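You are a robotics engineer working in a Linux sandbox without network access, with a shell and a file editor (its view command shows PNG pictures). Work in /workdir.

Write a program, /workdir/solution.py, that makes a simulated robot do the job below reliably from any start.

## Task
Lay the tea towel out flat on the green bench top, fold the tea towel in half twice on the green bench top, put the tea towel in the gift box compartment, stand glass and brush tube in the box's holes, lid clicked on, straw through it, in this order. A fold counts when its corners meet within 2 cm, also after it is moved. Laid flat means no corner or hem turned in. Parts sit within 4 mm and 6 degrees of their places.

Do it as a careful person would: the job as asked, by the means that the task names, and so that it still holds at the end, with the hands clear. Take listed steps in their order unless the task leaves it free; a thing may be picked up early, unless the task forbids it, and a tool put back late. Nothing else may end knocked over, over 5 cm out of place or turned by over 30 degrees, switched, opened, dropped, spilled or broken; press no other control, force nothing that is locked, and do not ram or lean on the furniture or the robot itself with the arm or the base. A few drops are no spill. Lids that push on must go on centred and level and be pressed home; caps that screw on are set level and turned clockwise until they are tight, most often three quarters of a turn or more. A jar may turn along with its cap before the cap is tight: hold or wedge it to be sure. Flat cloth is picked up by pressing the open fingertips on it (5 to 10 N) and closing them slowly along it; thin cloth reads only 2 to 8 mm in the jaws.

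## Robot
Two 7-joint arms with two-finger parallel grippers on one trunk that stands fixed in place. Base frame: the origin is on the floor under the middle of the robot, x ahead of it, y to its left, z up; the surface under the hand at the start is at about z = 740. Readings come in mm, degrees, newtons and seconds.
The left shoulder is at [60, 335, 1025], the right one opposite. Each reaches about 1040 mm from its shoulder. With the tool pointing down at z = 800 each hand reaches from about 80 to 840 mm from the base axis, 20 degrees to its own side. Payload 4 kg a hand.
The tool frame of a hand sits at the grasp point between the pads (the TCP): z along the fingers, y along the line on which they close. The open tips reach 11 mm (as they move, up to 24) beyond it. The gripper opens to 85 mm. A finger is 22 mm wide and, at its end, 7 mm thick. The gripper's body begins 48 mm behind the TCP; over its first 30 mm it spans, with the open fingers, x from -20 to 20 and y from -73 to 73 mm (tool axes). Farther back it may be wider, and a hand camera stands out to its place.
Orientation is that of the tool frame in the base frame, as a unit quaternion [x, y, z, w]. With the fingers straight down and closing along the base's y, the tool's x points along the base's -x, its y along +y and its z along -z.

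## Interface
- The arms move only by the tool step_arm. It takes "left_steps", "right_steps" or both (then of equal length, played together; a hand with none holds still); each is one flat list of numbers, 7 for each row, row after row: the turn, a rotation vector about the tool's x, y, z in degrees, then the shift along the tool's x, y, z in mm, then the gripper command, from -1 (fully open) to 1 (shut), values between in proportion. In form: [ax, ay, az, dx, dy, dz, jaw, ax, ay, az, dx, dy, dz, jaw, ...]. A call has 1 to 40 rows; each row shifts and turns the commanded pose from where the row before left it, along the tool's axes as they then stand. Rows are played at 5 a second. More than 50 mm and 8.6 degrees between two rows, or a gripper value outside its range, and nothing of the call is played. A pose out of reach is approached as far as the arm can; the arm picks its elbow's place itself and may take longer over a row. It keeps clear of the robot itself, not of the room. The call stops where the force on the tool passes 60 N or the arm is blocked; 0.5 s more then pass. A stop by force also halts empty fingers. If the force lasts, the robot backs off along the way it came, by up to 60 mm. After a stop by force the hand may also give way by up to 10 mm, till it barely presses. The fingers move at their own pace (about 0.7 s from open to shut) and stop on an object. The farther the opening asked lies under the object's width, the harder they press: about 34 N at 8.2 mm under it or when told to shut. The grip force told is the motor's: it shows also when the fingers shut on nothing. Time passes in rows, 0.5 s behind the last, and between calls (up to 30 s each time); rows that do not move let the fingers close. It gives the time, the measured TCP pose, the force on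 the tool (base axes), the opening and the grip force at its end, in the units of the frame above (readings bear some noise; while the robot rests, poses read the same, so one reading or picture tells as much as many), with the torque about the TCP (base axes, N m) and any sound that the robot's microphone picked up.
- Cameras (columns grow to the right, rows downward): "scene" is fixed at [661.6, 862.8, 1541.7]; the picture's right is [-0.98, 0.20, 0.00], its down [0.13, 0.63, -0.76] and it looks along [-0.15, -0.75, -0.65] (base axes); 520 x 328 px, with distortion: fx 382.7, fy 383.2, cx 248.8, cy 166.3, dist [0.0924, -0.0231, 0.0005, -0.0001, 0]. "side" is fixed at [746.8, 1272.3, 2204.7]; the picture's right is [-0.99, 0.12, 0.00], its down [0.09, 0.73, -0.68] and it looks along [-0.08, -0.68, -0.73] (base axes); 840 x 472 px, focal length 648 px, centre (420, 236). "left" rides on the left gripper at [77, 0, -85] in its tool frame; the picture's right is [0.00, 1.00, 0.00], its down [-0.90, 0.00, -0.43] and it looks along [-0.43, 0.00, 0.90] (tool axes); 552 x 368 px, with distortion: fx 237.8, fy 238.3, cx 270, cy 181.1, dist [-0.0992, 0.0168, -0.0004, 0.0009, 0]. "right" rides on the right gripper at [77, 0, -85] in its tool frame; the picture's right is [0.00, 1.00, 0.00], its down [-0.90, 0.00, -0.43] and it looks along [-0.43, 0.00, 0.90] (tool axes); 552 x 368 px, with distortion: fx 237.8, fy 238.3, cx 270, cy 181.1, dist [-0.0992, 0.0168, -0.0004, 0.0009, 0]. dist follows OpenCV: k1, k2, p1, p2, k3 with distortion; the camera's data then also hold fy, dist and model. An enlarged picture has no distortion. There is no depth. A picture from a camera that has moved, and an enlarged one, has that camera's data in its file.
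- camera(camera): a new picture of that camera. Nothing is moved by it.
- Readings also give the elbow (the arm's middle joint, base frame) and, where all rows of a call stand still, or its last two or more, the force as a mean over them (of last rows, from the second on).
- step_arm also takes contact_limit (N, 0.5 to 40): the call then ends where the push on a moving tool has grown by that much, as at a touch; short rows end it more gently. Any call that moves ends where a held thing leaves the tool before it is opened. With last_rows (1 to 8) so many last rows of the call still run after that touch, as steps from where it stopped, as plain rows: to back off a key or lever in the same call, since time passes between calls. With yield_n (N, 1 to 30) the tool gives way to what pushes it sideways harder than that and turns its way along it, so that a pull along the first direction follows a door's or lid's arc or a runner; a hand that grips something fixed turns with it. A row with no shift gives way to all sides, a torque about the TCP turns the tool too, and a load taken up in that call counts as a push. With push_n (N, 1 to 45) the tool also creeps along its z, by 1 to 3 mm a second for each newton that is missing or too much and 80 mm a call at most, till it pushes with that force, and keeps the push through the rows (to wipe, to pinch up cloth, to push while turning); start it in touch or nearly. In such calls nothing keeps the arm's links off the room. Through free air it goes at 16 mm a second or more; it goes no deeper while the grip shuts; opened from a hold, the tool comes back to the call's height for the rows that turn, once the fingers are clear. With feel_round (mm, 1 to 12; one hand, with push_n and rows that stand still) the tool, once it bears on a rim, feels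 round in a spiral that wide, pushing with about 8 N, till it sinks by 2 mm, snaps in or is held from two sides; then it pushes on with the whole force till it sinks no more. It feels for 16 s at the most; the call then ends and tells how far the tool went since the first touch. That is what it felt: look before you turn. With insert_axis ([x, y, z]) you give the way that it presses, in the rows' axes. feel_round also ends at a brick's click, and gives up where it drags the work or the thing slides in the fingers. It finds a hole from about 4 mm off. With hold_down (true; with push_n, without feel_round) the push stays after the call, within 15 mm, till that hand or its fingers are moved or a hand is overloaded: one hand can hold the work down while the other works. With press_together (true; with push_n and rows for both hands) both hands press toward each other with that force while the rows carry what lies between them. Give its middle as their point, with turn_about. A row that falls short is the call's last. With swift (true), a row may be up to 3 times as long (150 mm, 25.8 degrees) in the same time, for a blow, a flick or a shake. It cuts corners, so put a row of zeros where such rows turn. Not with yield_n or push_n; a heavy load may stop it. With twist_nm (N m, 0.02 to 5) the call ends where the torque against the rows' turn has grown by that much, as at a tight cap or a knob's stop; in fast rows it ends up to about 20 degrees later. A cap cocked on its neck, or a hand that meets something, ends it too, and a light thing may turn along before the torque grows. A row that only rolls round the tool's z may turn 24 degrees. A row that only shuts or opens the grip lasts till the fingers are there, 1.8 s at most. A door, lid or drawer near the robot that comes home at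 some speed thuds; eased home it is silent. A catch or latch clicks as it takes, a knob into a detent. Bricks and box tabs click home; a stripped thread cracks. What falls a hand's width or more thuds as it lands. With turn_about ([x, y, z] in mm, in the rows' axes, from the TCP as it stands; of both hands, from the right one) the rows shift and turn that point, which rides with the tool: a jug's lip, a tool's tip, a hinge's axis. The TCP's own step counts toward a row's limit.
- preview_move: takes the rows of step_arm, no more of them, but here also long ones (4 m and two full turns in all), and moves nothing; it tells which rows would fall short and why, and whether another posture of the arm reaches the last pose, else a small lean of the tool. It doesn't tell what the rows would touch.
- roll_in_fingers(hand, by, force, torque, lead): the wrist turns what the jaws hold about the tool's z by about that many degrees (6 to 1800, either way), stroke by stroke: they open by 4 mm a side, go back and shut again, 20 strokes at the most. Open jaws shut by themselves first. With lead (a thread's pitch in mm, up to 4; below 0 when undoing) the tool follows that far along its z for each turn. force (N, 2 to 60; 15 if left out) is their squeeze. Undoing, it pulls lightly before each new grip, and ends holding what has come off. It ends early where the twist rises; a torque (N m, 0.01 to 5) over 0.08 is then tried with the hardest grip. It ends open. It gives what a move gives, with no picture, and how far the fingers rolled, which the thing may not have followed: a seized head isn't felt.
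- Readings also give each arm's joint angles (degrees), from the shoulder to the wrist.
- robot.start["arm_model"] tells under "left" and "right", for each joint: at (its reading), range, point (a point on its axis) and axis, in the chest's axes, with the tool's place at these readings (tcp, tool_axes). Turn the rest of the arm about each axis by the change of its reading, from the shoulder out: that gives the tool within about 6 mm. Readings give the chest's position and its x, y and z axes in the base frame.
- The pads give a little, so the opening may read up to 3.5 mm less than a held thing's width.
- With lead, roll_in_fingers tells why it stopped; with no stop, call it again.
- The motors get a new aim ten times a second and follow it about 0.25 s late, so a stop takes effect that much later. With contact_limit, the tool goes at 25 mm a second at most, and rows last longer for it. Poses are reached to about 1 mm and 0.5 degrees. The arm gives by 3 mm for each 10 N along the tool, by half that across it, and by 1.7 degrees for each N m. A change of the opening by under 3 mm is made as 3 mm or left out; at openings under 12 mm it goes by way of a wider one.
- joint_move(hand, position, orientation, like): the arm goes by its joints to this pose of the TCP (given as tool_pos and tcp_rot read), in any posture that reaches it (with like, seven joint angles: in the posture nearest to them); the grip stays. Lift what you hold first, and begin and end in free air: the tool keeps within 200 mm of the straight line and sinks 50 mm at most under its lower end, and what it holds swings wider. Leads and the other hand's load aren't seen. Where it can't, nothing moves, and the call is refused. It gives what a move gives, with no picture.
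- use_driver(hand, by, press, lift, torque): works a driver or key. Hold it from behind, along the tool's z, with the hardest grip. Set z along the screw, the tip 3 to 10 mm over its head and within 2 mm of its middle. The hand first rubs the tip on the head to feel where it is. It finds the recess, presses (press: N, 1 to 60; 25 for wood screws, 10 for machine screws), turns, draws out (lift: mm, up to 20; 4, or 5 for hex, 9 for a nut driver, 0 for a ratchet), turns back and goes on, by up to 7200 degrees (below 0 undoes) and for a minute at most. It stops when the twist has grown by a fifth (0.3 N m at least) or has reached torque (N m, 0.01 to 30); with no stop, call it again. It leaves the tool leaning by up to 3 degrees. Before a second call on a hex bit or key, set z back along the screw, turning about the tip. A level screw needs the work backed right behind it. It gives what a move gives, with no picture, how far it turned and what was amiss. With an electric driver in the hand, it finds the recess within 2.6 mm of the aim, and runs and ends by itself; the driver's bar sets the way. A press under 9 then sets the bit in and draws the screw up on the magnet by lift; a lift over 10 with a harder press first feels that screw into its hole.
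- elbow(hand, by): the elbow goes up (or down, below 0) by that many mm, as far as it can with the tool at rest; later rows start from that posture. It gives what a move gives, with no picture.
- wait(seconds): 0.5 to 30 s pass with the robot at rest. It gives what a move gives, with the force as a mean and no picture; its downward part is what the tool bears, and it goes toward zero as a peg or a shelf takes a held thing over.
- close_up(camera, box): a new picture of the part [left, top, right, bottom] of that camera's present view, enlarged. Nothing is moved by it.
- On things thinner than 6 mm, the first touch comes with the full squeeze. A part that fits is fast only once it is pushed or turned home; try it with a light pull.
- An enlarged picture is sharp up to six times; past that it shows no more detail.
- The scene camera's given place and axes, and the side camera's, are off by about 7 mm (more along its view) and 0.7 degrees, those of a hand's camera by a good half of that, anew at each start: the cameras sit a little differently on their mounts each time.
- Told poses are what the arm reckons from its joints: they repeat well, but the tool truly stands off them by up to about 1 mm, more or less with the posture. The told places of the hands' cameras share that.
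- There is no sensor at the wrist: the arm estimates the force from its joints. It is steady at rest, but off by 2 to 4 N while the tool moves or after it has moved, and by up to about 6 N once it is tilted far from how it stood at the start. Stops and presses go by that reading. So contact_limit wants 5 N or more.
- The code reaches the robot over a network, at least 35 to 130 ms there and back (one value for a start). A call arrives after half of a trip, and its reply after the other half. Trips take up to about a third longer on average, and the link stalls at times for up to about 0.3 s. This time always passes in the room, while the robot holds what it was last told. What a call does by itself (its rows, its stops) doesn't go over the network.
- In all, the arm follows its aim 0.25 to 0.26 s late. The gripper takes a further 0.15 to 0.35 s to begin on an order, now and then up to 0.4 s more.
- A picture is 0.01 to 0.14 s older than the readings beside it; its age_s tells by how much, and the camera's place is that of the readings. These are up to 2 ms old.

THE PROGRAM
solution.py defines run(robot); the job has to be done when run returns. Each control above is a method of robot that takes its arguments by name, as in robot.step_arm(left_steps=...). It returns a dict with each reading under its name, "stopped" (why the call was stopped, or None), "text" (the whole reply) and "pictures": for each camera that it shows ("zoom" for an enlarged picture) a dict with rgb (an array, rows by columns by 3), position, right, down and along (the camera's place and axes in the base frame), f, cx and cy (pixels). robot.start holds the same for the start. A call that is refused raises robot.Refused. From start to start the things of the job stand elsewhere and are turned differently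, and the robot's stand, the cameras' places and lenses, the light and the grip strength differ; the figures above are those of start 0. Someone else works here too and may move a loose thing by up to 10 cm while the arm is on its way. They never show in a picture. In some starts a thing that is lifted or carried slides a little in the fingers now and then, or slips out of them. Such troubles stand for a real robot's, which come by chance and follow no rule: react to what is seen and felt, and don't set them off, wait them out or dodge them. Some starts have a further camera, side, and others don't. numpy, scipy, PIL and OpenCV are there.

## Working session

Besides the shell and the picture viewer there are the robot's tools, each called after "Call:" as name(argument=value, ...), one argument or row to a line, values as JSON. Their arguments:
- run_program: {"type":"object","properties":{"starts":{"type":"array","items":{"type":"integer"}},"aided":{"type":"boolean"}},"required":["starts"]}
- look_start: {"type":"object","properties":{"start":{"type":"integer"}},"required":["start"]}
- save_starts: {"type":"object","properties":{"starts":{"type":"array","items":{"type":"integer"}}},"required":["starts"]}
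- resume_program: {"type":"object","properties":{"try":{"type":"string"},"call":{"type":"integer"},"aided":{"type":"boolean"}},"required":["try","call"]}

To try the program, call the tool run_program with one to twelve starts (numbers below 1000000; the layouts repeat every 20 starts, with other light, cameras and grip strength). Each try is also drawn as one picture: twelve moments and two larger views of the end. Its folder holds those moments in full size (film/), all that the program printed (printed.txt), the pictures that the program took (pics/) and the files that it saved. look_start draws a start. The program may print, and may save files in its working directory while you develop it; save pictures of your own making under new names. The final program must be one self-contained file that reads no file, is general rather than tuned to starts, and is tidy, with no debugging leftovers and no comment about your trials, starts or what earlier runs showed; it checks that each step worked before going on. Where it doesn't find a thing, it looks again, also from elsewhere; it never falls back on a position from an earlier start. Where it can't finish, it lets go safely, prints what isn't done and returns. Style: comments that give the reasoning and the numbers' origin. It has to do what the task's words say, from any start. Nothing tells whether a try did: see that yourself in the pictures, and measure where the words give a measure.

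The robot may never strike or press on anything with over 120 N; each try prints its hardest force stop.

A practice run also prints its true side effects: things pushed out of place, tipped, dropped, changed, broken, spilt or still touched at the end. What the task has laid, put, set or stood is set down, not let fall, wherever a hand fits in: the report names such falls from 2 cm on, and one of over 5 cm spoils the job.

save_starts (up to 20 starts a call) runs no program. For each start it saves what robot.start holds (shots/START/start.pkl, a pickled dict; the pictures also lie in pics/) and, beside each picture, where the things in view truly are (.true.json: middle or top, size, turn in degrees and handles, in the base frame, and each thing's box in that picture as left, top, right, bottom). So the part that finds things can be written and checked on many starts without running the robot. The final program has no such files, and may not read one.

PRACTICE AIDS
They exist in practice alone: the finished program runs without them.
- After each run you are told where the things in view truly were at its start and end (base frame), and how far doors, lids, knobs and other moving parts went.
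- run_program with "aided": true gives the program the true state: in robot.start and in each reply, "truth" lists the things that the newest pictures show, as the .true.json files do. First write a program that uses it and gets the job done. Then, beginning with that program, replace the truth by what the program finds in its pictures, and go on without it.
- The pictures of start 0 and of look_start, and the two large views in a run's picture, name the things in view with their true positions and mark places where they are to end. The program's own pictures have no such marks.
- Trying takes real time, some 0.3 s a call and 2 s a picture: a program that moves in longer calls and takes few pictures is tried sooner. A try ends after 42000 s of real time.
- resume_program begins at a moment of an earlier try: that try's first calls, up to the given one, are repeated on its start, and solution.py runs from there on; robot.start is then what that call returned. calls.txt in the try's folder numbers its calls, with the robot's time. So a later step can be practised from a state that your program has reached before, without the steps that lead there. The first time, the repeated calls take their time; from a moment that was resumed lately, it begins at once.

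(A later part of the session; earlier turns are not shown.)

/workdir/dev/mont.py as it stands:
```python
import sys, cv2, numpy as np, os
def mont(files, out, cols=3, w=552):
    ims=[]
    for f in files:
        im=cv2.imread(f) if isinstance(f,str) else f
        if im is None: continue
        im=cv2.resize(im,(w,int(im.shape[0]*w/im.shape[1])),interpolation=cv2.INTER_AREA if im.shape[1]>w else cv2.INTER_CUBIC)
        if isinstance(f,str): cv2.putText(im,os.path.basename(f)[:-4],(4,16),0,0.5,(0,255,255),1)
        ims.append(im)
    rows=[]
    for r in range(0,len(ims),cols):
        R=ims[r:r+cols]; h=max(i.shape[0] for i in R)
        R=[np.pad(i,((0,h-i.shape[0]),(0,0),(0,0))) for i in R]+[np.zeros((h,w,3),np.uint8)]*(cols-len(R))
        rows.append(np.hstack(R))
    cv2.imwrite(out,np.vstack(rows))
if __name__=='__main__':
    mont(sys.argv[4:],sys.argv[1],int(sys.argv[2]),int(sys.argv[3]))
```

View /workdir/v/m2.png

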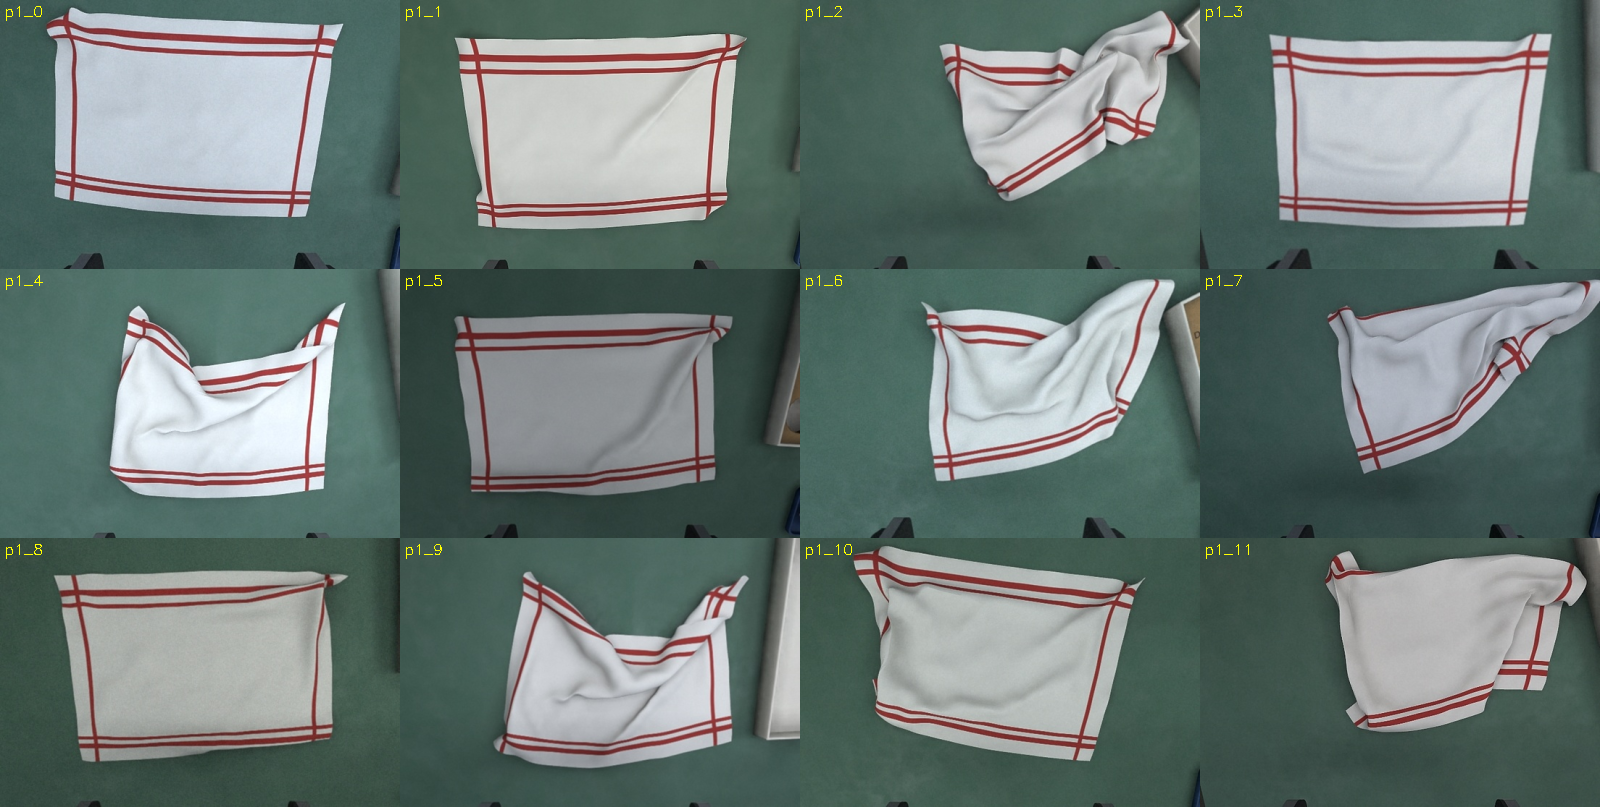

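View /workdir/v/m.png

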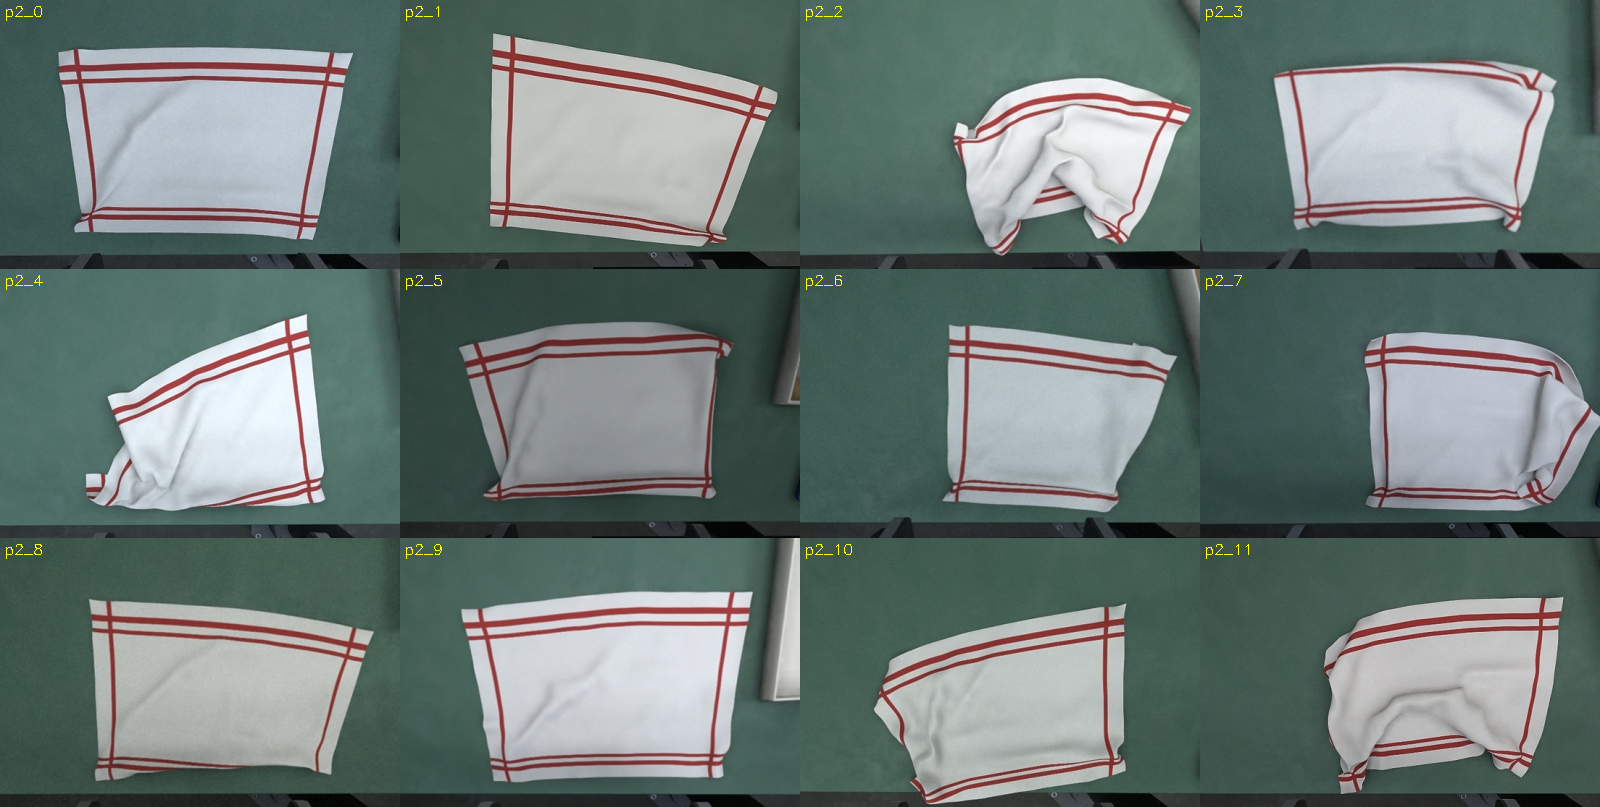

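```bash
cd /workdir && for i in 2 3 5 9; do echo "== $i"; cut -c1-190 runs/007_start$i/log.txt | head -32; done
```

```text
== 2
layout 2 {'W': 50, 'step': 60, 'wig': 0, 'press': 2.6, 'ease': 2, 'ins': 18, 'rel': 6}
heap t 5.2 real 13
   towel [[537, 543, 748], [520, 448, 742], [348, 357, 741], [416, 488, 788]] open 0.2 top 810.0 sides [96, 194, 154, 138] diag 265 120
PINCH first left OK W 50 lean 0 F 6.6 0.5 w 2.0 35.3 -> 2.0 35.8 dt 2.1
   towel [[383, 838, 781], [385, 723, 744], [417, 518, 741], [373, 508, 741]] open 0.3 top 810.0 sides [120, 207, 45, 332] diag 324 215
PINCH tip right OK W 50 lean 62 F 4.4 3.1 w 5.2 17.3 -> 3.6 36.2 dt 2.3
D 311.0
diag [(2.0, 36.5, -0.5), (3.6, 36.0, -2.9)]
diag t 41.6 real 519
   towel [[280, 655, 741], [429, 577, 746], [304, 296, 759], [374, 282, 764]] open 0.3 top 820.0 sides [168, 307, 71, 385] diag 360 300
PINCH third left OK W 50 lean 0 F 9.5 6.0 w 12.0 1.0 -> 2.4 36.1 dt 1.4
D 259.1
curtain [(2.4, 35.7, 0.3), (3.6, 36.0, -1.7)]
laid [(2.4, 36.2, -0.6), (3.6, 35.5, -2.2)]
pass1 t 61.3 real 733
   towel [[432, 536, 741], [625, 620, 741], [607, 316, 741], [503, 310, 741]] open 0.5 top 780.0 sides [210, 304, 104, 236] diag 281 333
PINCH near left OK W 50 lean 0 F 8.9 8.6 w 4.0 21.8 -> 3.2 35.6 dt 2.6
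PINCH near right OK W 50 lean 19 F 5.1 3.5 w 2.8 5.9 -> 2.8 5.1 dt 2.6
D 212.4
curtain2 [(3.2, 35.8, -1.3), (2.8, 5.2, -1.4)]
laid [(3.2, 35.6, -1.0), (2.8, 5.7, -0.8)]
pass2 t 85.0 real 956
   towel [[274, 551, 741], [453, 593, 757], [465, 241, 741], [261, 322, 741]] open 0.6 top 794.0 sides [184, 352, 219, 229] diag 364 332
PINCH fold1 left OK W 50 lean 0 F 12.6 6.7 w 6.0 4.5 -> 2.0 35.8 dt 1.4
PINCH fold1 right MISS W 50 lean 0 F 6.7 5.5 w 0.0 25.7 -> 0.0 25.6 dt 1.4
PINCH fold1 right OK W 60 lean 0 F 5.3 3.5 w 1.6 35.0 -> 1.6 34.7 dt 1.9
hang1 [(2.0, 35.8, -1.6), (1.6, 34.7, -2.8)]
fold1 t 112.1 real 1189
   towel [[388, 671, 762], [447, 704, 741], [437, 288, 741], [423, 326, 741]] open 0.5 top 802.0 sides [70, 416, 40, 347] diag 386 378
FOLD1 70.8 40.5
PINCH fold2 left OK W 50 lean 0 F 10.6 7.5 w 4.8 7.7 -> 3.6 35.1 dt 1.5
hang2 [(3.6, 35.7, -0.5), (85.2, 0.0, -0.5)]
== 3
layout 3 {'W': 64, 'step': 9, 'wig': 0, 'press': 2.6, 'ease': 2, 'ins': 18, 'rel': -1}
heap t 5.2 real 13
   towel [[497, 489, 753], [481, 415, 741], [270, 330, 741], [430, 448, 788]] open 0.2 top 802.0 sides [76, 227, 204, 85] diag 277 76
PINCH first left OK W 64 lean 0 F 5.3 2.9 w 2.3 12.2 -> 2.3 12.4 dt 7.9
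   towel [[378, 836, 775], [330, 628, 741], [470, 354, 741], [301, 467, 741]] open 0.4 top 799.0 sides [216, 307, 203, 378] diag 491 163
PINCH tip right OK W 64 lean 26 F 5.6 2.3 w 1.7 33.9 -> 1.7 33.7 dt 7.8
D 475.7
diag [(2.3, 12.7, 0.7), (1.7, 33.8, -0.1)]
diag t 51.5 real 469
   towel [[265, 778, 745], [506, 630, 741], [311, 277, 777], [518, 444, 745]] open 0.6 top 777.0 sides [282, 404, 267, 419] diag 504 186
PINCH third left OK W 64 lean 0 F 5.9 2.3 w 2.9 3.7 -> 2.9 3.9 dt 3.3
D 373.1
curtain [(2.9, 3.7, 0.1), (1.7, 34.3, 0.1)]
laid [(2.9, 3.7, 1.6), (1.7, 33.5, 0.0)]
pass1 t 75.3 real 681
   towel [[345, 710, 741], [631, 690, 741], [633, 276, 743], [340, 276, 741]] open 1.0 top 754.0 sides [286, 414, 293, 434] diag 520 506
PINCH near left MISS W 64 lean 0 F 6.1 1.7 w 0.0 27.8 -> 0.0 27.2 dt 3.9
PINCH near right OK W 64 lean 0 F 5.5 3.1 w 2.9 4.7 -> 2.9 3.9 dt 3.9
PINCH near left OK W 74 lean 0 F 4.5 3.4 w 2.9 5.0 -> 2.9 5.0 dt 3.4
D 375.3
curtain2 [(2.9, 4.1, -1.0), (2.9, 4.2, 1.5)]
laid [(2.9, 4.1, 0.5), (2.9, 4.4, -2.2)]
pass2 t 104.7 real 913
   towel [[270, 679, 741], [483, 682, 741], [512, 255, 741], [269, 290, 747]] open 0.8 top 771.0 sides [213, 427, 245, 389] diag 488 446
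PINCH fold1 left OK W 64 lean 0 F 9.9 5.6 w 3.2 7.3 -> 3.2 7.8 dt 4.9
PINCH fold1 right OK W 64 lean 0 F 7.0 1.2 w 2.3 5.9 -> 2.0 6.2 dt 4.9
hang1 [(3.2, 8.0, -0.9), (2.0, 6.0, 2.1)]
fold1 t 128.8 real 1083
   towel [[345, 721, 741], [477, 686, 741], [480, 254, 741], [360, 304, 741]] open 0.6 top 783.0 sides [136, 432, 130, 417] diag 486 399
FOLD1 136.6 130.0
PINCH fold2 left OK W 64 lean 0 F 12.6 11.4 w 6.4 17.0 -> 4.1 33.5 dt 3.0
hang2 [(4.1, 33.9, 1.8), (84.7, 0.1, 0.8)]
== 5
layout 5 {'W': 64, 'step': 60, 'wig': 0, 'press': 2.6, 'ease': 0, 'ins': 18, 'rel': -1}
heap t 5.2 real 14
   towel [[481, 603, 755], [504, 536, 747], [357, 334, 741], [393, 563, 741]] open 0.2 top 800.0 sides [71, 249, 231, 97] diag 296 114
PINCH first left OK W 64 lean 0 F 6.6 5.6 w 1.7 34.3 -> 1.7 35.0 dt 2.6
   towel [[378, 803, 783], [337, 522, 745], [364, 297, 741], [401, 482, 741]] open 0.4 top 807.0 sides [286, 226, 188, 324] diag 507 75
PINCH tip right OK W 64 lean 3 F 4.4 5.4 w 2.1 34.9 -> 2.1 34.7 dt 2.6
D 479.4
diag [(1.7, 35.2, 0.5), (2.1, 35.3, 2.1)]
diag t 41.1 real 336
   towel [[289, 744, 754], [529, 599, 742], [310, 226, 756], [441, 415, 741]] open 0.6 top 772.0 sides [280, 432, 230, 362] diag 518 203
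PINCH third left OK W 64 lean 0 F 7.6 7.7 w 2.3 35.5 -> 2.3 34.7 dt 3.2
D 397.5
curtain [(2.1, 34.6, -1.7), (2.1, 34.9, 2.5)]
laid [(2.1, 34.8, -1.1), (2.1, 35.1, -0.1)]
pass1 t 63.3 real 519
   towel [[360, 669, 741], [620, 667, 742], [630, 243, 741], [373, 240, 747]] open 0.9 top 765.0 sides [260, 424, 257, 429] diag 504 493
  STOP stopped in row 2 (right hand): the held thing left the tool; the commanded pose is now the measured one
PINCH near left OK W 64 lean 0 F 7.0 6.1 w 6.3 3.8 -> 3.1 34.8 dt 2.7
PINCH near right OK W 64 lean 0 F 6.3 0.3 w 2.1 32.3 -> 2.1 33.6 dt 2.7
D 391.4
curtain2 [(2.7, 34.2, -2.3), (2.1, 33.4, 4.4)]
laid [(2.7, 35.0, -5.7), (2.1, 33.1, 4.7)]
pass2 t 86.6 real 677
   towel [[291, 641, 741], [520, 663, 743], [509, 244, 741], [283, 233, 741]] open 0.8 top 774.0 sides [230, 419, 226, 408] diag 452 490
PINCH fold1 left MISS W 64 lean 0 F 8.2 10.6 w 0.0 27.8 -> 0.0 28.0 dt 3.4
PINCH fold1 right OK W 64 lean 0 F 7.9 8.1 w 3.6 34.3 -> 3.6 34.8 dt 3.4
PINCH fold1 left OK W 74 lean 0 F 6.3 8.7 w 1.3 35.1 -> 1.3 34.9 dt 2.4
hang1 [(1.3, 34.8, -0.4), (3.6, 34.4, 1.8)]
fold1 t 116.2 real 891
   towel [[466, 606, 741], [425, 649, 742], [489, 251, 741], [373, 197, 759]] open 0.5 top 764.0 sides [59, 403, 129, 419] diag 355 455
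FOLD1 59.4 129.2
PINCH fold2 left OK W 64 lean 0 F 15.9 10.5 w 3.6 34.5 -> 3.1 34.6 dt 3.1
== 9
layout 9 {'W': 64, 'step': 9, 'wig': 0, 'press': 2.6, 'ease': 0, 'ins': 25, 'rel': -1}
heap t 5.2 real 16
   towel [[629, 481, 751], [611, 406, 741], [372, 345, 741], [468, 497, 754]] open 0.2 top 801.0 sides [77, 246, 180, 161] diag 290 169
PINCH first left OK W 64 lean 0 F 4.6 4.1 w 2.4 3.6 -> 2.4 3.5 dt 7.7
   towel [[378, 799, 773], [353, 566, 741], [398, 300, 741], [303, 441, 741]] open 0.4 top 798.0 sides [236, 269, 170, 367] diag 500 134
PINCH tip right OK W 64 lean 8 F 5.6 4.3 w 2.7 3.3 -> 2.7 2.8 dt 13.0
D 468.6
diag [(2.4, 3.3, -1.7), (2.7, 3.3, 1.8)]
diag t 55.5 real 503
   towel [[300, 737, 751], [473, 519, 743], [309, 225, 765], [513, 399, 748]] open 0.6 top 770.0 sides [278, 337, 268, 399] diag 512 126
PINCH third left OK W 64 lean 0 F 9.0 10.6 w 3.9 2.6 -> 2.4 23.8 dt 8.0
D 301.4
curtain [(2.4, 24.1, -0.8), (2.7, 3.3, 0.2)]
laid [(2.4, 23.6, -1.4), (2.7, 2.8, 0.9)]
pass1 t 83.5 real 750
   towel [[382, 630, 741], [639, 548, 741], [627, 234, 753], [386, 218, 741]] open 0.7 top 785.0 sides [269, 314, 241, 412] diag 465 415
PINCH near left OK W 64 lean 0 F 8.1 11.3 w 6.3 7.5 -> 2.4 24.1 dt 8.4
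PINCH near right OK W 64 lean 0 F 6.5 5.6 w 3.9 4.8 -> 3.3 3.2 dt 8.4
D 367.1
curtain2 [(2.4, 23.4, -0.8), (3.3, 3.4, 1.8)]
laid [(2.4, 23.8, -2.7), (3.3, 2.8, 1.4)]
pass2 t 111.8 real 992
   towel [[253, 635, 744], [530, 654, 741], [553, 219, 744], [262, 223, 741]] open 1.0 top 755.0 sides [277, 435, 291, 412] diag 512 507
PINCH fold1 left OK W 64 lean 0 F 8.2 8.6 w 4.8 5.6 -> 2.7 23.6 dt 8.9
PINCH fold1 right OK W 64 lean 0 F 7.2 5.6 w 2.7 5.8 -> 2.7 5.6 dt 8.9
hang1 [(2.7, 23.9, -1.5), (2.7, 5.5, 1.9)]
fold1 t 139.3 real 1246
   towel [[421, 666, 741], [447, 663, 741], [446, 228, 744], [440, 237, 743]] open 0.5 top 782.0 sides [26, 435, 10, 429] diag 438 426
FOLD1 26.2 10.9
PINCH fold2 left OK W 64 lean 0 F 9.8 12.8 w 3.3 23.5 -> 3.3 24.0 dt 4.2
hang2 [(3.3, 23.4, 0.0), (85.2, 0.1, 0.1)]
fold2 t 159.8 real 1437
```

```bash
cd /workdir && python3 dev/mont.py v/m.png 4 400 $(for s in s02_diag s05_fold1 s06_fold2 s07_again; do for i in 0 1 8 9; do cp runs/007_start$i/$s.jpg v/${s}_$i.jpg 2>/dev/null && echo v/${s}_$i.jpg; done; done)
```

```text
(no output)
```

View /workdir/v/m.png

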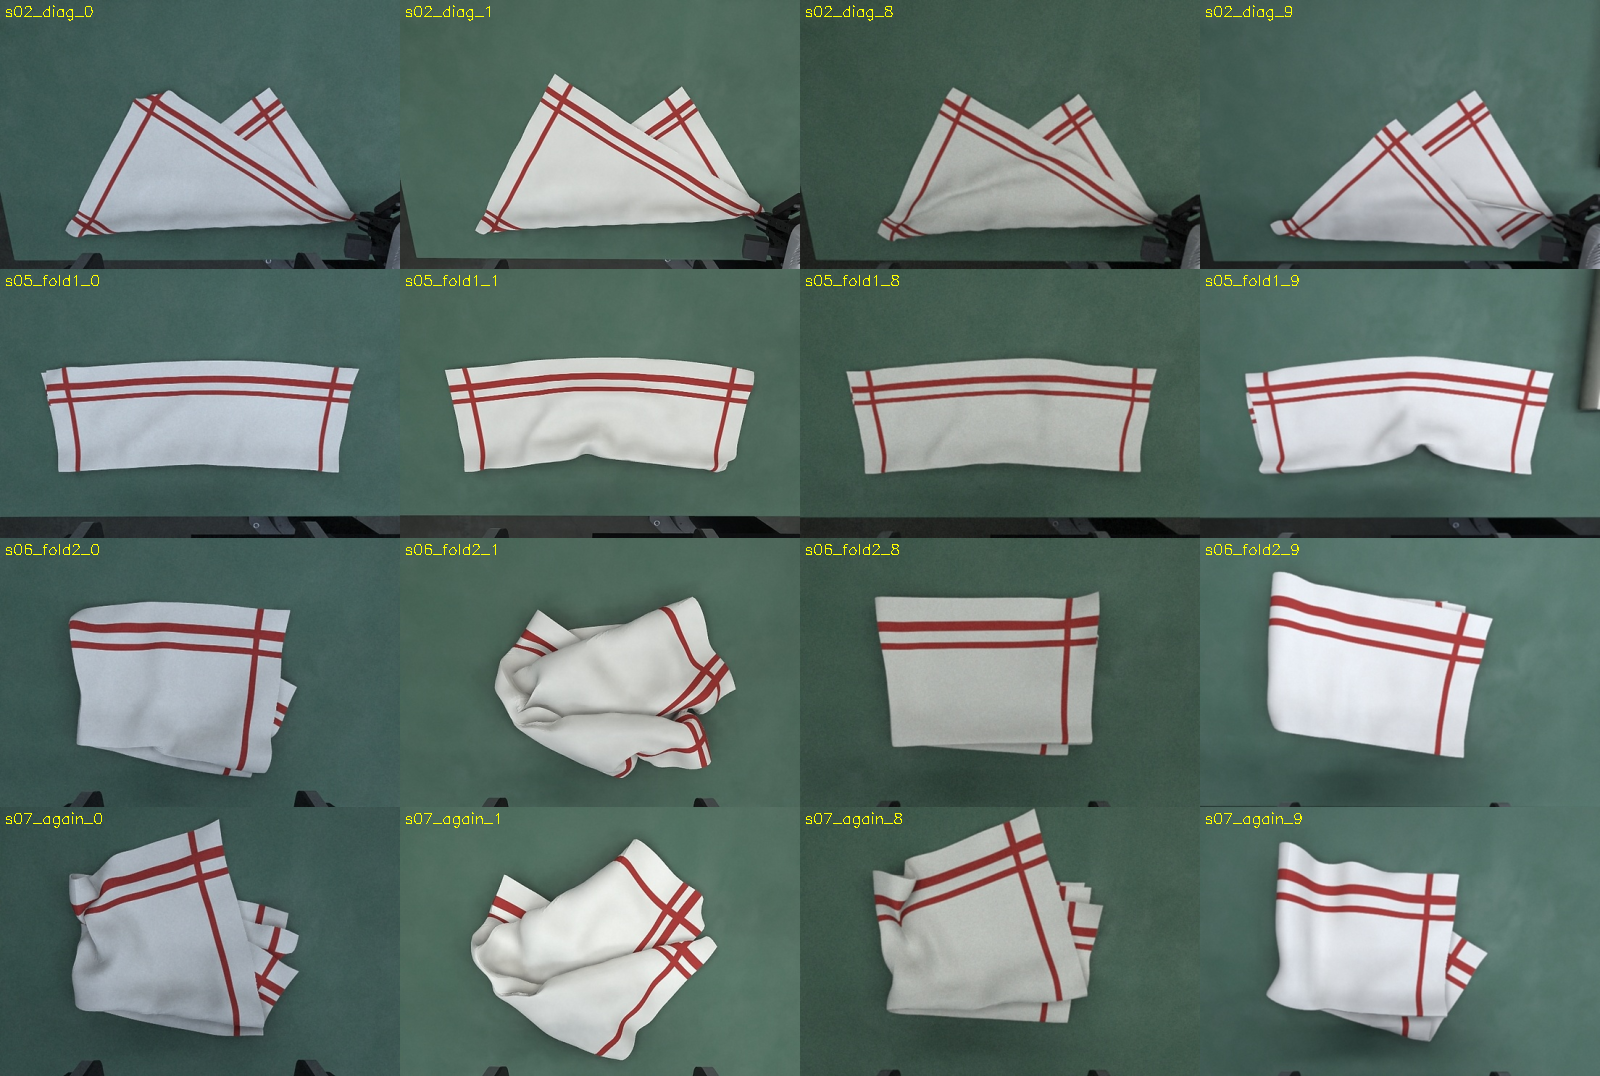

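```bash
cd /workdir && for i in 0 1 3 8 9; do echo "== $i"; grep -A1 -E "^(pass1|pass2|fold1) t" runs/007_start$i/log.txt | grep towel | cut -c1-170; grep -E "^(D|laid|curtain)" runs/007_start$i/log.txt | tr '\n' ';'; echo; done; head -c 1500 runs/007_start9/calls.txt; echo; wc -l runs/007_start9/calls.txt; python3 -c "
import json
for k in (0,5):
    d=json.load(open(f'shots/{k}/pics/000_side.true.json')) if __import__('os').path.exists(f'shots/{k}/pics/000_side.true.json') else None
    print(d)
"; ls shots/0 shots/0/pics
```

```text
== 0
   towel [[395, 693, 741], [640, 646, 741], [646, 238, 748], [358, 259, 741]] open 1.0 top 758.0 sides [249, 408, 288, 435] diag 519 478
   towel [[271, 666, 743], [553, 654, 741], [548, 218, 746], [254, 244, 741]] open 1.0 top 755.0 sides [282, 436, 295, 422] diag 526 507
   towel [[444, 668, 742], [447, 660, 742], [447, 226, 749], [443, 232, 741]] open 0.5 top 755.0 sides [8, 434, 10, 436] diag 442 428
D 494.9;D 362.8;curtain [(2.4, 3.6, 0.4), (2.4, 7.4, -0.5)];laid [(2.4, 4.0, -2.0), (2.4, 7.6, 0.1)];D 406.3;curtain2 [(2.0, 33.7, -0.5), (1.2, 34.1, -1.4)];laid [(2.0, 33.8, -0.2), (1.2, 33.5, -1.7)];
== 1
   towel [[341, 665, 741], [630, 658, 748], [632, 234, 741], [382, 255, 741]] open 1.0 top 757.0 sides [289, 424, 250, 412] diag 520 473
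   towel [[278, 643, 742], [574, 601, 741], [494, 172, 741], [264, 237, 741]] open 1.0 top 758.0 sides [298, 436, 239, 406] diag 518 478
   towel [[443, 665, 741], [449, 666, 743], [446, 231, 741], [428, 236, 744]] open 0.5 top 767.0 sides [6, 435, 18, 429] diag 434 430
D 483.1;D 394.4;curtain [(1.4, 21.4, -1.9), (2.2, 22.2, 0.5)];laid [(1.4, 21.6, -1.1), (2.2, 21.9, -2.1)];D 378.1;curtain2 [(2.2, 21.8, -1.2), (2.5, 21.5, -0.3)];laid [(2.2, 22.3, -3.0), (2.5, 22.0, 1.8)];
== 3
   towel [[345, 710, 741], [631, 690, 741], [633, 276, 743], [340, 276, 741]] open 1.0 top 754.0 sides [286, 414, 293, 434] diag 520 506
   towel [[270, 679, 741], [483, 682, 741], [512, 255, 741], [269, 290, 747]] open 0.8 top 771.0 sides [213, 427, 245, 389] diag 488 446
   towel [[345, 721, 741], [477, 686, 741], [480, 254, 741], [360, 304, 741]] open 0.6 top 783.0 sides [136, 432, 130, 417] diag 486 399
D 475.7;D 373.1;curtain [(2.9, 3.7, 0.1), (1.7, 34.3, 0.1)];laid [(2.9, 3.7, 1.6), (1.7, 33.5, 0.0)];D 375.3;curtain2 [(2.9, 4.1, -1.0), (2.9, 4.2, 1.5)];laid [(2.9, 4.1, 0.5), (2.9, 4.4, -2.2)];
== 8
   towel [[350, 654, 741], [635, 658, 744], [631, 233, 753], [407, 225, 741]] open 0.9 top 772.0 sides [285, 425, 224, 432] diag 506 489
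   towel [[254, 632, 746], [545, 610, 743], [497, 180, 747], [317, 212, 741]] open 0.8 top 764.0 sides [291, 432, 182, 424] diag 513 458
   towel [[444, 659, 742], [448, 658, 746], [451, 227, 747], [443, 242, 742]] open 0.5 top 761.0 sides [5, 431, 17, 417] diag 432 416
D 473.3;D 377.4;curtain [(2.4, 27.8, -1.0), (2.4, 27.9, 1.0)];laid [(2.4, 27.6, 0.8), (2.4, 28.0, -0.2)];D 383.6;curtain2 [(2.4, 10.0, 0.2), (2.0, 27.0, 0.4)];laid [(2.4, 9.7, -2.5), (2.0, 27.7, 1.8)];
== 9
   towel [[382, 630, 741], [639, 548, 741], [627, 234, 753], [386, 218, 741]] open 0.7 top 785.0 sides [269, 314, 241, 412] diag 465 415
   towel [[253, 635, 744], [530, 654, 741], [553, 219, 744], [262, 223, 741]] open 1.0 top 755.0 sides [277, 435, 291, 412] diag 512 507
   towel [[421, 666, 741], [447, 663, 741], [446, 228, 744], [440, 237, 743]] open 0.5 top 782.0 sides [26, 435, 10, 429] diag 438 426
D 468.6;D 301.4;curtain [(2.4, 24.1, -0.8), (2.7, 3.3, 0.2)];laid [(2.4, 23.6, -1.4), (2.7, 2.8, 0.9)];D 367.1;curtain2 [(2.4, 23.4, -0.8), (3.3, 3.4, 1.8)];laid [(2.4, 23.8, -2.7), (3.3, 2.8, 1.4)];
1 5.2 s step_arm
2 5.2 s close_up
3 7.1 s step_arm
4 8.7 s step_arm
5 16.4 s step_arm
6 17.5 s step_arm
7 21.5 s step_arm
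8 26.1 s step_arm
9 26.1 s camera
10 27.4 s step_arm
11 28.9 s step_arm
12 41.9 s step_arm
13 43.0 s step_arm
14 46.5 s step_arm
15 49.5 s step_arm
16 51.0 s step_arm
17 52.4 s step_arm
18 55.5 s step_arm
19 55.5 s close_up
20 58.0 s step_arm
21 59.6 s step_arm
22 67.6 s step_arm
23 69.4 s step_arm
24 72.4 s step_arm
25 72.4 s camera
26 77.5 s step_arm
27 79.2 s step_arm
28 80.6 s step_arm
29 83.5 s step_arm
30 83.5 s close_up
31 86.2 s step_arm
32 87.8 s step_arm
33 96.2 s step_arm
34 97.8 s step_arm
35 101.6 s step_arm
36 105.9 s step_arm
37 106.9 s step_arm
38 108.3 s step_arm
39 109.7 s step_arm
40 111.8 s step_arm
41 111.9 s close_up
42 115.5 s step_arm
43 117.1 s step_arm
44 126.0 s step_arm
45 127.7 s step_arm
46 130.2 s step_arm
47 133.3 s step_arm
48 134.9 s step_arm
49 136.2 s step_arm
50 139.3 s step_arm
51 139.4 s close_up
52 141.1 s step_arm
53 142.6 s step_arm
54 146.8 s step_arm
55 147.9 s step_arm
56 150.7 s step_arm
57 150.7 s close_up
58 150.8 s camera
59 154.7 s step_arm
60 157.1 s step_arm
61 158.4 s step_arm
62 159.8 s step_arm
63 159.8 s close_up
64 161.9 s step_arm
65 163.5 s step_arm
66 167.3 s step_arm
67 169.2 s step_arm
68 172.9 s step_arm
69 176.9 s step_arm
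70 178.4 s step_arm
71 179.8 s step_arm
72 181.1 s step_arm
73 181.1 s close_up

73 runs/007_start9/calls.txt
{'time_s': 0.0, 'things': [{'name': 'tea towel', 'centre': [381.0, 438.0, 765.0], 'corners': [[302.0, 489.0, 741.0], [358.0, 333.0, 789.0], [402.0, 356.0, 784.0], [478.0, 547.0, 762.0]], 'top_z': 810.0, 'own_corners': [[478.0, 547.0, 762.0], [465.0, 467.0, 747.0], [316.0, 411.0, 777.0], [357.0, 493.0, 779.0]], 'lies_open': 0.17, 'box': [495, 328, 560, 415]}, {'name': 'green bench top', 'top': [630.0, 230.0, 740.0], 'size': [1250.0, 800.0], 'yaw': 90.0}, {'name': 'gift box compartment', 'top': [529.0, -76.0, 744.0], 'size': [218.0, 280.0], 'yaw': -94.0}, {'name': 'gift box', 'centre': [531.0, -40.0, 760.0], 'size': [300.0, 290.0, 40.0], 'yaw': -94.0, 'tilt': 0, 'foot_top_z': [740.0, 780.0], 'box': [391, 200, 494, 285]}, {'name': 'gift glass', 'centre': [297.0, -28.0, 801.0], 'size': [56.0, 56.0, 112.0], 'yaw': 91.0, 'tilt': 0, 'foot_top_z': [745.0, 857.0], 'box': [507, 207, 529, 245]}, {'name': 'short steel straw', 'centre': [298.0, -98.0, 822.0], 'size': [8.0, 8.0, 155.0], 'yaw': 91.0, 'tilt': 0, 'foot_top_z': [745.0, 900.0], 'box': [510, 185, 517, 215]}, {'name': 'green brush tube', 'centre': [299.0, -154.0, 801.0], 'size': [21.0, 21.0, 112.0], 'yaw': 91.0, 'tilt': 0, 'foot_top_z': [745.0, 857.0], 'box': [504, 182, 513, 208]}, {'name': 'dark gift lid', 'centre': [295.0, 54.0, 753.0], 'size': [55.0, 55.0, 17.0], 'yaw': 91.0, 'tilt': 0, 'foot_top_z': [745.0, 762.0], 'box': [514, 249, 533, 265]}, {'name': 'narrow parts tray', 'centre': [297.0, -46.0, 754.0], 'size': [280.0, 95.0, 29.0], 'yaw': -89.0, 'tilt': 0, 'foot_top_z': [740.0, 769.0], 'box': [491, 201, 541, 271]}]}
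{'time_s': 0.0, 'things': [{'name': 'tea towel', 'centre': [401.0, 485.0, 760.0], 'corners': [[313.0, 535.0, 746.0], [357.0, 334.0, 741.0], [497.0, 503.0, 747.0], [481.0, 603.0, 755.0]], 'top_z': 800.0, 'own_corners': [[481.0, 603.0, 755.0], [504.0, 536.0, 747.0], [357.0, 334.0, 741.0], [393.0, 563.0, 741.0]], 'lies_open': 0.23, 'box': [367, 377, 463, 472]}, {'name': 'green bench top', 'top': [630.0, 280.0, 740.0], 'size': [1250.0, 800.0], 'yaw': 90.0}, {'name': 'gift box compartment', 'top': [575.0, -30.0, 744.0], 'size': [218.0, 280.0], 'yaw': -92.0}, {'name': 'gift box', 'centre': [576.0, 6.0, 760.0], 'size': [300.0, 290.0, 40.0], 'yaw': -92.0, 'tilt': 0, 'foot_top_z': [740.0, 780.0], 'box': [329, 178, 473, 304]}, {'name': 'gift glass', 'centre': [306.0, -34.0, 801.0], 'size': [56.0, 56.0, 112.0], 'yaw': 86.0, 'tilt': 0, 'foot_top_z': [745.0, 857.0], 'box': [498, 217, 525, 259]}, {'name': 'short steel straw', 'centre': [301.0, -104.0, 822.0], 'size': [8.0, 8.0, 155.0], 'yaw': 86.0, 'tilt': 0, 'foot_top_z': [745.0, 900.0], 'box': [517, 192, 525, 219]}, {'name': 'green brush tube', 'centre': [297.0, -160.0, 801.0], 'size': [21.0, 21.0, 112.0], 'yaw': 86.0, 'tilt': 0, 'foot_top_z': [745.0, 857.0], 'box': [518, 185, 531, 212]}, {'name': 'dark gift lid', 'centre': [312.0, 47.0, 753.0], 'size': [55.0, 55.0, 17.0], 'yaw': 86.0, 'tilt': 0, 'foot_top_z': [745.0, 762.0], 'box': [490, 264, 512, 285]}, {'name': 'narrow parts tray', 'centre': [305.0, -52.0, 754.0], 'size': [280.0, 95.0, 29.0], 'yaw': -94.0, 'tilt': 0, 'foot_top_z': [740.0, 769.0], 'box': [479, 200, 540, 294]}]}
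shots/0:
pics
start.pkl

shots/0/pics:
000_left.json
000_left.png
000_left.true.json
000_right.json
000_right.png
000_right.true.json
000_scene.json
000_scene.png
000_scene.true.json
000_side.json
000_side.png
000_side.true.json
```

```bash
cd /workdir && ls runs/007_start1/pics | head -40; cat runs/007_start1/pics/$(ls runs/007_start1/pics | grep zoom | grep json | head -1) | head -c 1500
```

```text
000_left.json
000_left.png
000_right.json
000_right.png
000_scene.json
000_scene.png
000_side.json
000_side.png
003_zoom.json
003_zoom.png
012_right.json
012_right.png
027_zoom.json
027_zoom.png
035_side.json
035_side.png
041_zoom.json
041_zoom.png
056_zoom.json
056_zoom.png
069_zoom.json
069_zoom.png
076_zoom.json
076_zoom.png
077_side.json
077_side.png
083_zoom.json
083_zoom.png
095_zoom.json
095_zoom.png
{"position": [424.1, 399.4, 1099.8], "right": [0.0026, -1.0, 0.0019], "down": [-0.9634, -0.0021, 0.2679], "along": [-0.2679, -0.0025, -0.9634], "f": 346.4, "cx": 276.9, "cy": 298.3, "age_s": 0.048}
```

```bash
cd /workdir && cat > dev/rect.py <<'EOF'
import json, cv2, numpy as np
def load(f):
    p = {k: (np.array(v, float) if isinstance(v, list) else v) for k, v in json.load(open(f[:-4] + '.json')).items()}
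    p['rgb'] = cv2.imread(f)[:, :, ::-1]; return p
def project(pic, P):
    d = np.asarray(P, float) - pic['position']; z = d @ pic['along']
    x, y = d @ pic['right'] / z, d @ pic['down'] / z
    k = pic.get('dist', np.zeros(5)); r2 = x * x + y * y; g = 1 + k[0] * r2 + k[1] * r2 * r2
    return np.stack([pic['cx'] + pic['f'] * x * g, pic['cy'] + pic.get('fy', pic['f']) * y * g], -1)
def rect(pic, x0=200, x1=720, y0=130, y1=780, s=1, z=742):
    """top view: up = +x, left = +y"""
    X, Y = np.meshgrid(np.arange(x1, x0, -s), np.arange(y1, y0, -s), indexing='ij')
    uv = project(pic, np.stack([X, Y, np.full_like(X, z)], -1)).astype(np.float32)
    return cv2.remap(np.ascontiguousarray(pic['rgb']), uv[..., 0], uv[..., 1], cv2.INTER_CUBIC)
EOF
python3 - <<'EOF'
import sys; sys.path.insert(0,'/workdir/dev')
from rect import *
from mont import mont
ims=[]
for f,c in (('runs/007_start1/pics/056_zoom.png',[[278, 643], [574, 601], [494, 172], [264, 237]]),('runs/007_start1/pics/041_zoom.png',[[341, 665], [630, 658], [632, 234], [382, 255]])):
    im=rect(load('/workdir/'+f))[:,:,::-1].copy()
    for x,y in c: cv2.circle(im,(780-y,720-x),4,(0,255,255),1)
    ims.append(im)
mont(ims,'/workdir/v/m.png',2,650)
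EOF
```

```text
(no output)
```

View /workdir/v/m.png

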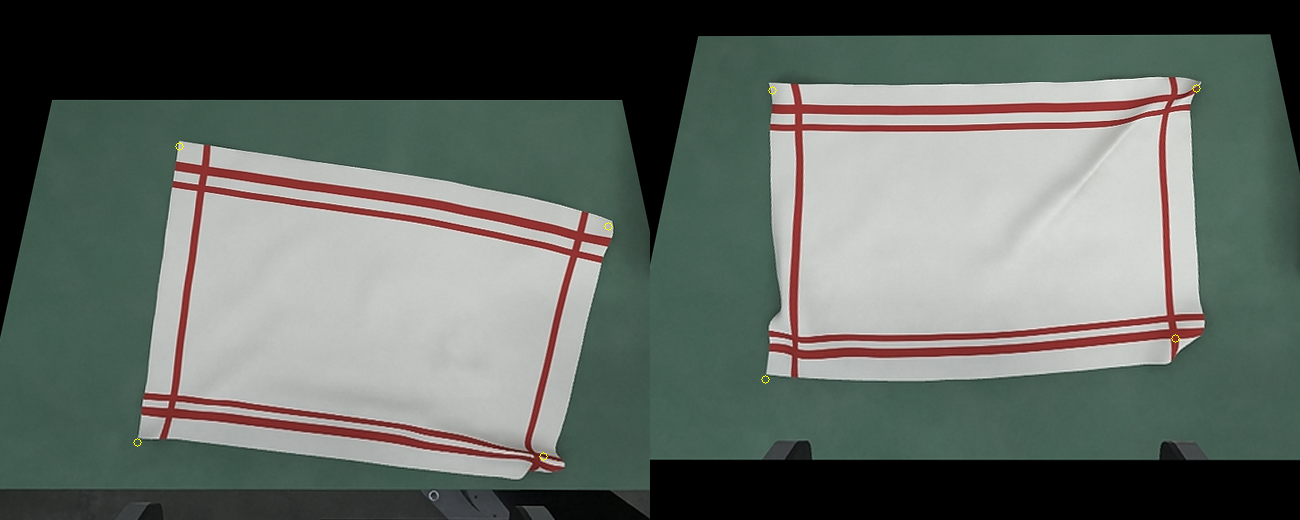

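```bash
cd /workdir && cat dev/kin.py && cat dev/fake.py && python3 - <<'EOF'
import pickle
s=pickle.load(open('shots/0/start.pkl','rb'))
print([k for k in s])
for h in ('left','right'):
    print(h,[(j['at'],j['range']) for j in s['arm_model'][h]['joints']] if 'joints' in s['arm_model'][h] else s['arm_model'][h])
print({k:v for k,v in s.items() if 'allow' in k})
EOF
```

```text
import numpy as np, pickle
from scipy.spatial.transform import Rotation as Rot
from scipy.optimize import least_squares
S=pickle.load(open('/workdir/shots/0/start.pkl','rb'))
CH=np.array(S['chest position'])
def fk(h,q,pts=False):
    m=S['arm_model'][h]; R=np.eye(3); t=np.zeros(3); P=[]
    for a,p,ax,qi in zip(m['at'],m['point'],m['axis'],q):
        p=np.array(p); ax=np.array(ax)/np.linalg.norm(ax)
        P.append(R@p+t+CH)
        r=Rot.from_rotvec(ax*np.radians(qi-a)).as_matrix()
        t=t+R@(p-r@p); R=R@r
    out=R@np.array(m['tcp'])+t+CH, Rot.from_matrix(R@np.array(m['tool_axes']).T)
    return (*out,np.array(P)) if pts else out
def ik(h,p,R,q0):
    rg=np.array(S['arm_model'][h]['range'])
    q0=np.clip(q0,rg[:,0]+.1,rg[:,1]-.1)
    def f(q):
        a,B,P=fk(h,q,True)
        return np.r_[a-p,3*(B.inv()*R).as_rotvec(degrees=True),0.03*(q-q0),0.001*(1500-P[3][2])]
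    s=least_squares(f,q0,bounds=(rg[:,0],rg[:,1]),max_nfev=40)
    return s.x,np.linalg.norm(s.fun[:6])
if __name__=='__main__':
    for h,q,p in [('left',[-120.4,31.2,-139.6,92.1,48.3,35.0,154.1],[521.7,421.8,1447.3]),('right',[-45.9,89.2,-84.9,102.1,-44.6,45.0,128.4],[519.7,-100.5,1149.9])]:
        print(fk(h,q)[0],p)
    def orient(yaw,az=0,lean=0):
        a=np.radians(az)
        return Rot.from_rotvec(np.radians(lean)*np.array([np.sin(a),-np.cos(a),0]))*Rot.from_euler('z',yaw,degrees=True)*Rot.from_quat([0,1,0,0])
    def run(h,W):
        q=np.array(S['arm_model'][h]['at']); prev=np.r_[S[h+'_tool_pos'],0,0,0]
        for w in W:
            w=np.array(w,float)
            for k in np.linspace(0,1,9)[1:]:
                u=prev+(w-prev)*k; u[4]=w[4] if w[5] else prev[4]
                q,e=ik(h,u[:3],orient(*u[3:]),q)
            prev=w; print(h,w,'err %.1f'%e,q.round(),fk(h,q,True)[2][3].round())
    run('left',[[450,450,1000,180,0,25],[500,520,764,220,0,0],[400,330,1300,270,0,30],[430,800,790,270,0,0],[650,800,1020,270,0,0],[300,800,770,270,0,0],[550,680,764,270,0,0],[660,730,1060,270,0,0],[290,730,764,270,0,0],[290,600,764,270,0,0],[400,300,764,270,0,0]])
    run('right',[[400,100,1000,-90,90,20],[400,330,764,-90,90,25],[650,330,1020,-90,90,50],[300,330,770,-90,90,20],[660,325,1060,-90,90,50],[580,325,764,-90,90,35],[430,325,900,-90,90,35],[290,325,764,-90,90,35]])
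"""dry run: checks rows and reach with the kinematic model; truth is static"""
import sys, pickle, json, numpy as np
sys.path.insert(0,'/workdir/dev'); sys.path.insert(0,'/workdir')
from kin import *
class Fake:
    class Refused(Exception): pass
    def __init__(s,i,things=None):
        s.start=pickle.load(open(f'/workdir/shots/{i}/start.pkl','rb')); T={}
        for c in s.start['pictures']:
            for t in json.load(open(f'/workdir/shots/{i}/pics/000_{c}.true.json'))['things']: T[t['name']]=t
        s.start['truth']=list(T.values()); s.T=T; s.st=dict(s.start)
        s.p={h:(np.array(s.st[h+'_tool_pos']),Rot.from_quat(s.st[h+'_tcp_rot'])) for h in('left','right')}
    def step_arm(s,**k):
        for h in s.p:
            if h+'_steps' in k:
                R_=np.reshape(k[h+'_steps'],(-1,7)); assert len(R_)<=40; p,R=s.p[h]; q=np.array(s.st[h+'_joint angles'])
                for i,r in enumerate(R_):
                    assert np.linalg.norm(r[:3])<=8.6 and np.linalg.norm(r[3:6])<=50,r
                    p=p+R.apply(r[3:6]); R=R*Rot.from_rotvec(r[:3],degrees=True)
                    if i%4==3 or i==len(R_)-1:
                        q,e=ik(h,p,R,q)
                        if e>2: print('unreachable',h,p.round(),e.round(),q.round())
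                s.p[h]=p,R; s.st[h+'_tool_pos']=p.round(1).tolist(); s.st[h+'_tcp_rot']=R.as_quat().tolist(); s.st[h+'_joint angles']=q.tolist()
        s.st['time_s']+=len(R_)*.2+.6
        return dict(s.st)
    def camera(s,**k):
        s.T['tea towel']['own_corners']=s.seq.pop(0) if s.seq else s.T['tea towel']['own_corners']
        return dict(s.st)
    def close_up(s,**k): return dict(s.st)
['stopped', 'text', 'time_s', 'left_tool_pos', 'left_tcp_rot', 'left_wrist_force', 'left_moment', 'left_gripper_width', 'left_grasp_force', 'left_joint angles', 'left_elbow', 'right_tool_pos', 'right_tcp_rot', 'right_wrist_force', 'right_moment', 'right_gripper_width', 'right_grasp_force', 'right_joint angles', 'right_elbow', 'chest position', 'chest axes', 'pictures', 'arm_model']
left {'at': [-5.21, 26.8, -36.67, 76.37, 15.84, 81.84, 149.29], 'range': [[-175.0, 175.0], [-126.0, 126.0], [-175.0, 175.0], [2.0, 145.0], [-175.0, 175.0], [-117.0, 117.0], [-175.0, 175.0]], 'point': [[60.0, 330.0, -128.4], [59.5, 335.4, 0.0], [153.4, 350.3, 187.8], [245.0, 353.5, 377.3], [419.5, 242.9, 349.6], [509.6, 189.2, 334.6], [509.7, 189.1, 167.1]], 'axis': [[0.0, 0.0, -1.0], [-0.0908, 0.9959, 0.0], [0.4491, 0.041, 0.8926], [0.458, 0.8472, -0.2693], [0.8514, -0.5051, -0.1412], [0.5103, 0.86, 0.001], [0.0012, 0.0005, -1.0]], 'slides': [False, False, False, False, False, False, False], 'tcp': [509.9, 189.2, 25.1], 'tool_axes': [[-1.0, -0.0005, -0.0012], [-0.0005, 1.0, 0.0004], [0.0012, 0.0005, -1.0]]}
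right {'at': [-24.7, 32.88, -61.94, 87.25, 29.42, 77.56, 140.17], 'range': [[-175.0, 175.0], [-126.0, 126.0], [-175.0, 175.0], [2.0, 145.0], [-175.0, 175.0], [-117.0, 117.0], [-175.0, 175.0]], 'point': [[60.0, -330.0, -128.4], [57.8, -334.9, 0.0], [158.9, -388.4, 176.7], [259.6, -431.4, 356.4], [413.0, -296.5, 314.7], [492.4, -230.1, 292.0], [492.4, -230.0, 124.5]], 'axis': [[0.0, 0.0, 1.0], [0.4179, 0.9085, 0.0], [-0.4932, 0.2269, -0.8398], [-0.4767, 0.7371, 0.4791], [-0.7506, -0.625, 0.2147], [-0.64, 0.7684, -0.0008], [-0.0011, 0.0001, 1.0]], 'slides': [False, False, False, False, False, False, False], 'tcp': [492.6, -230.1, -17.5], 'tool_axes': [[-1.0, 0.0007, -0.0011], [0.0007, 1.0, -0.0001], [0.0011, -0.0001, -1.0]]}
{}
```

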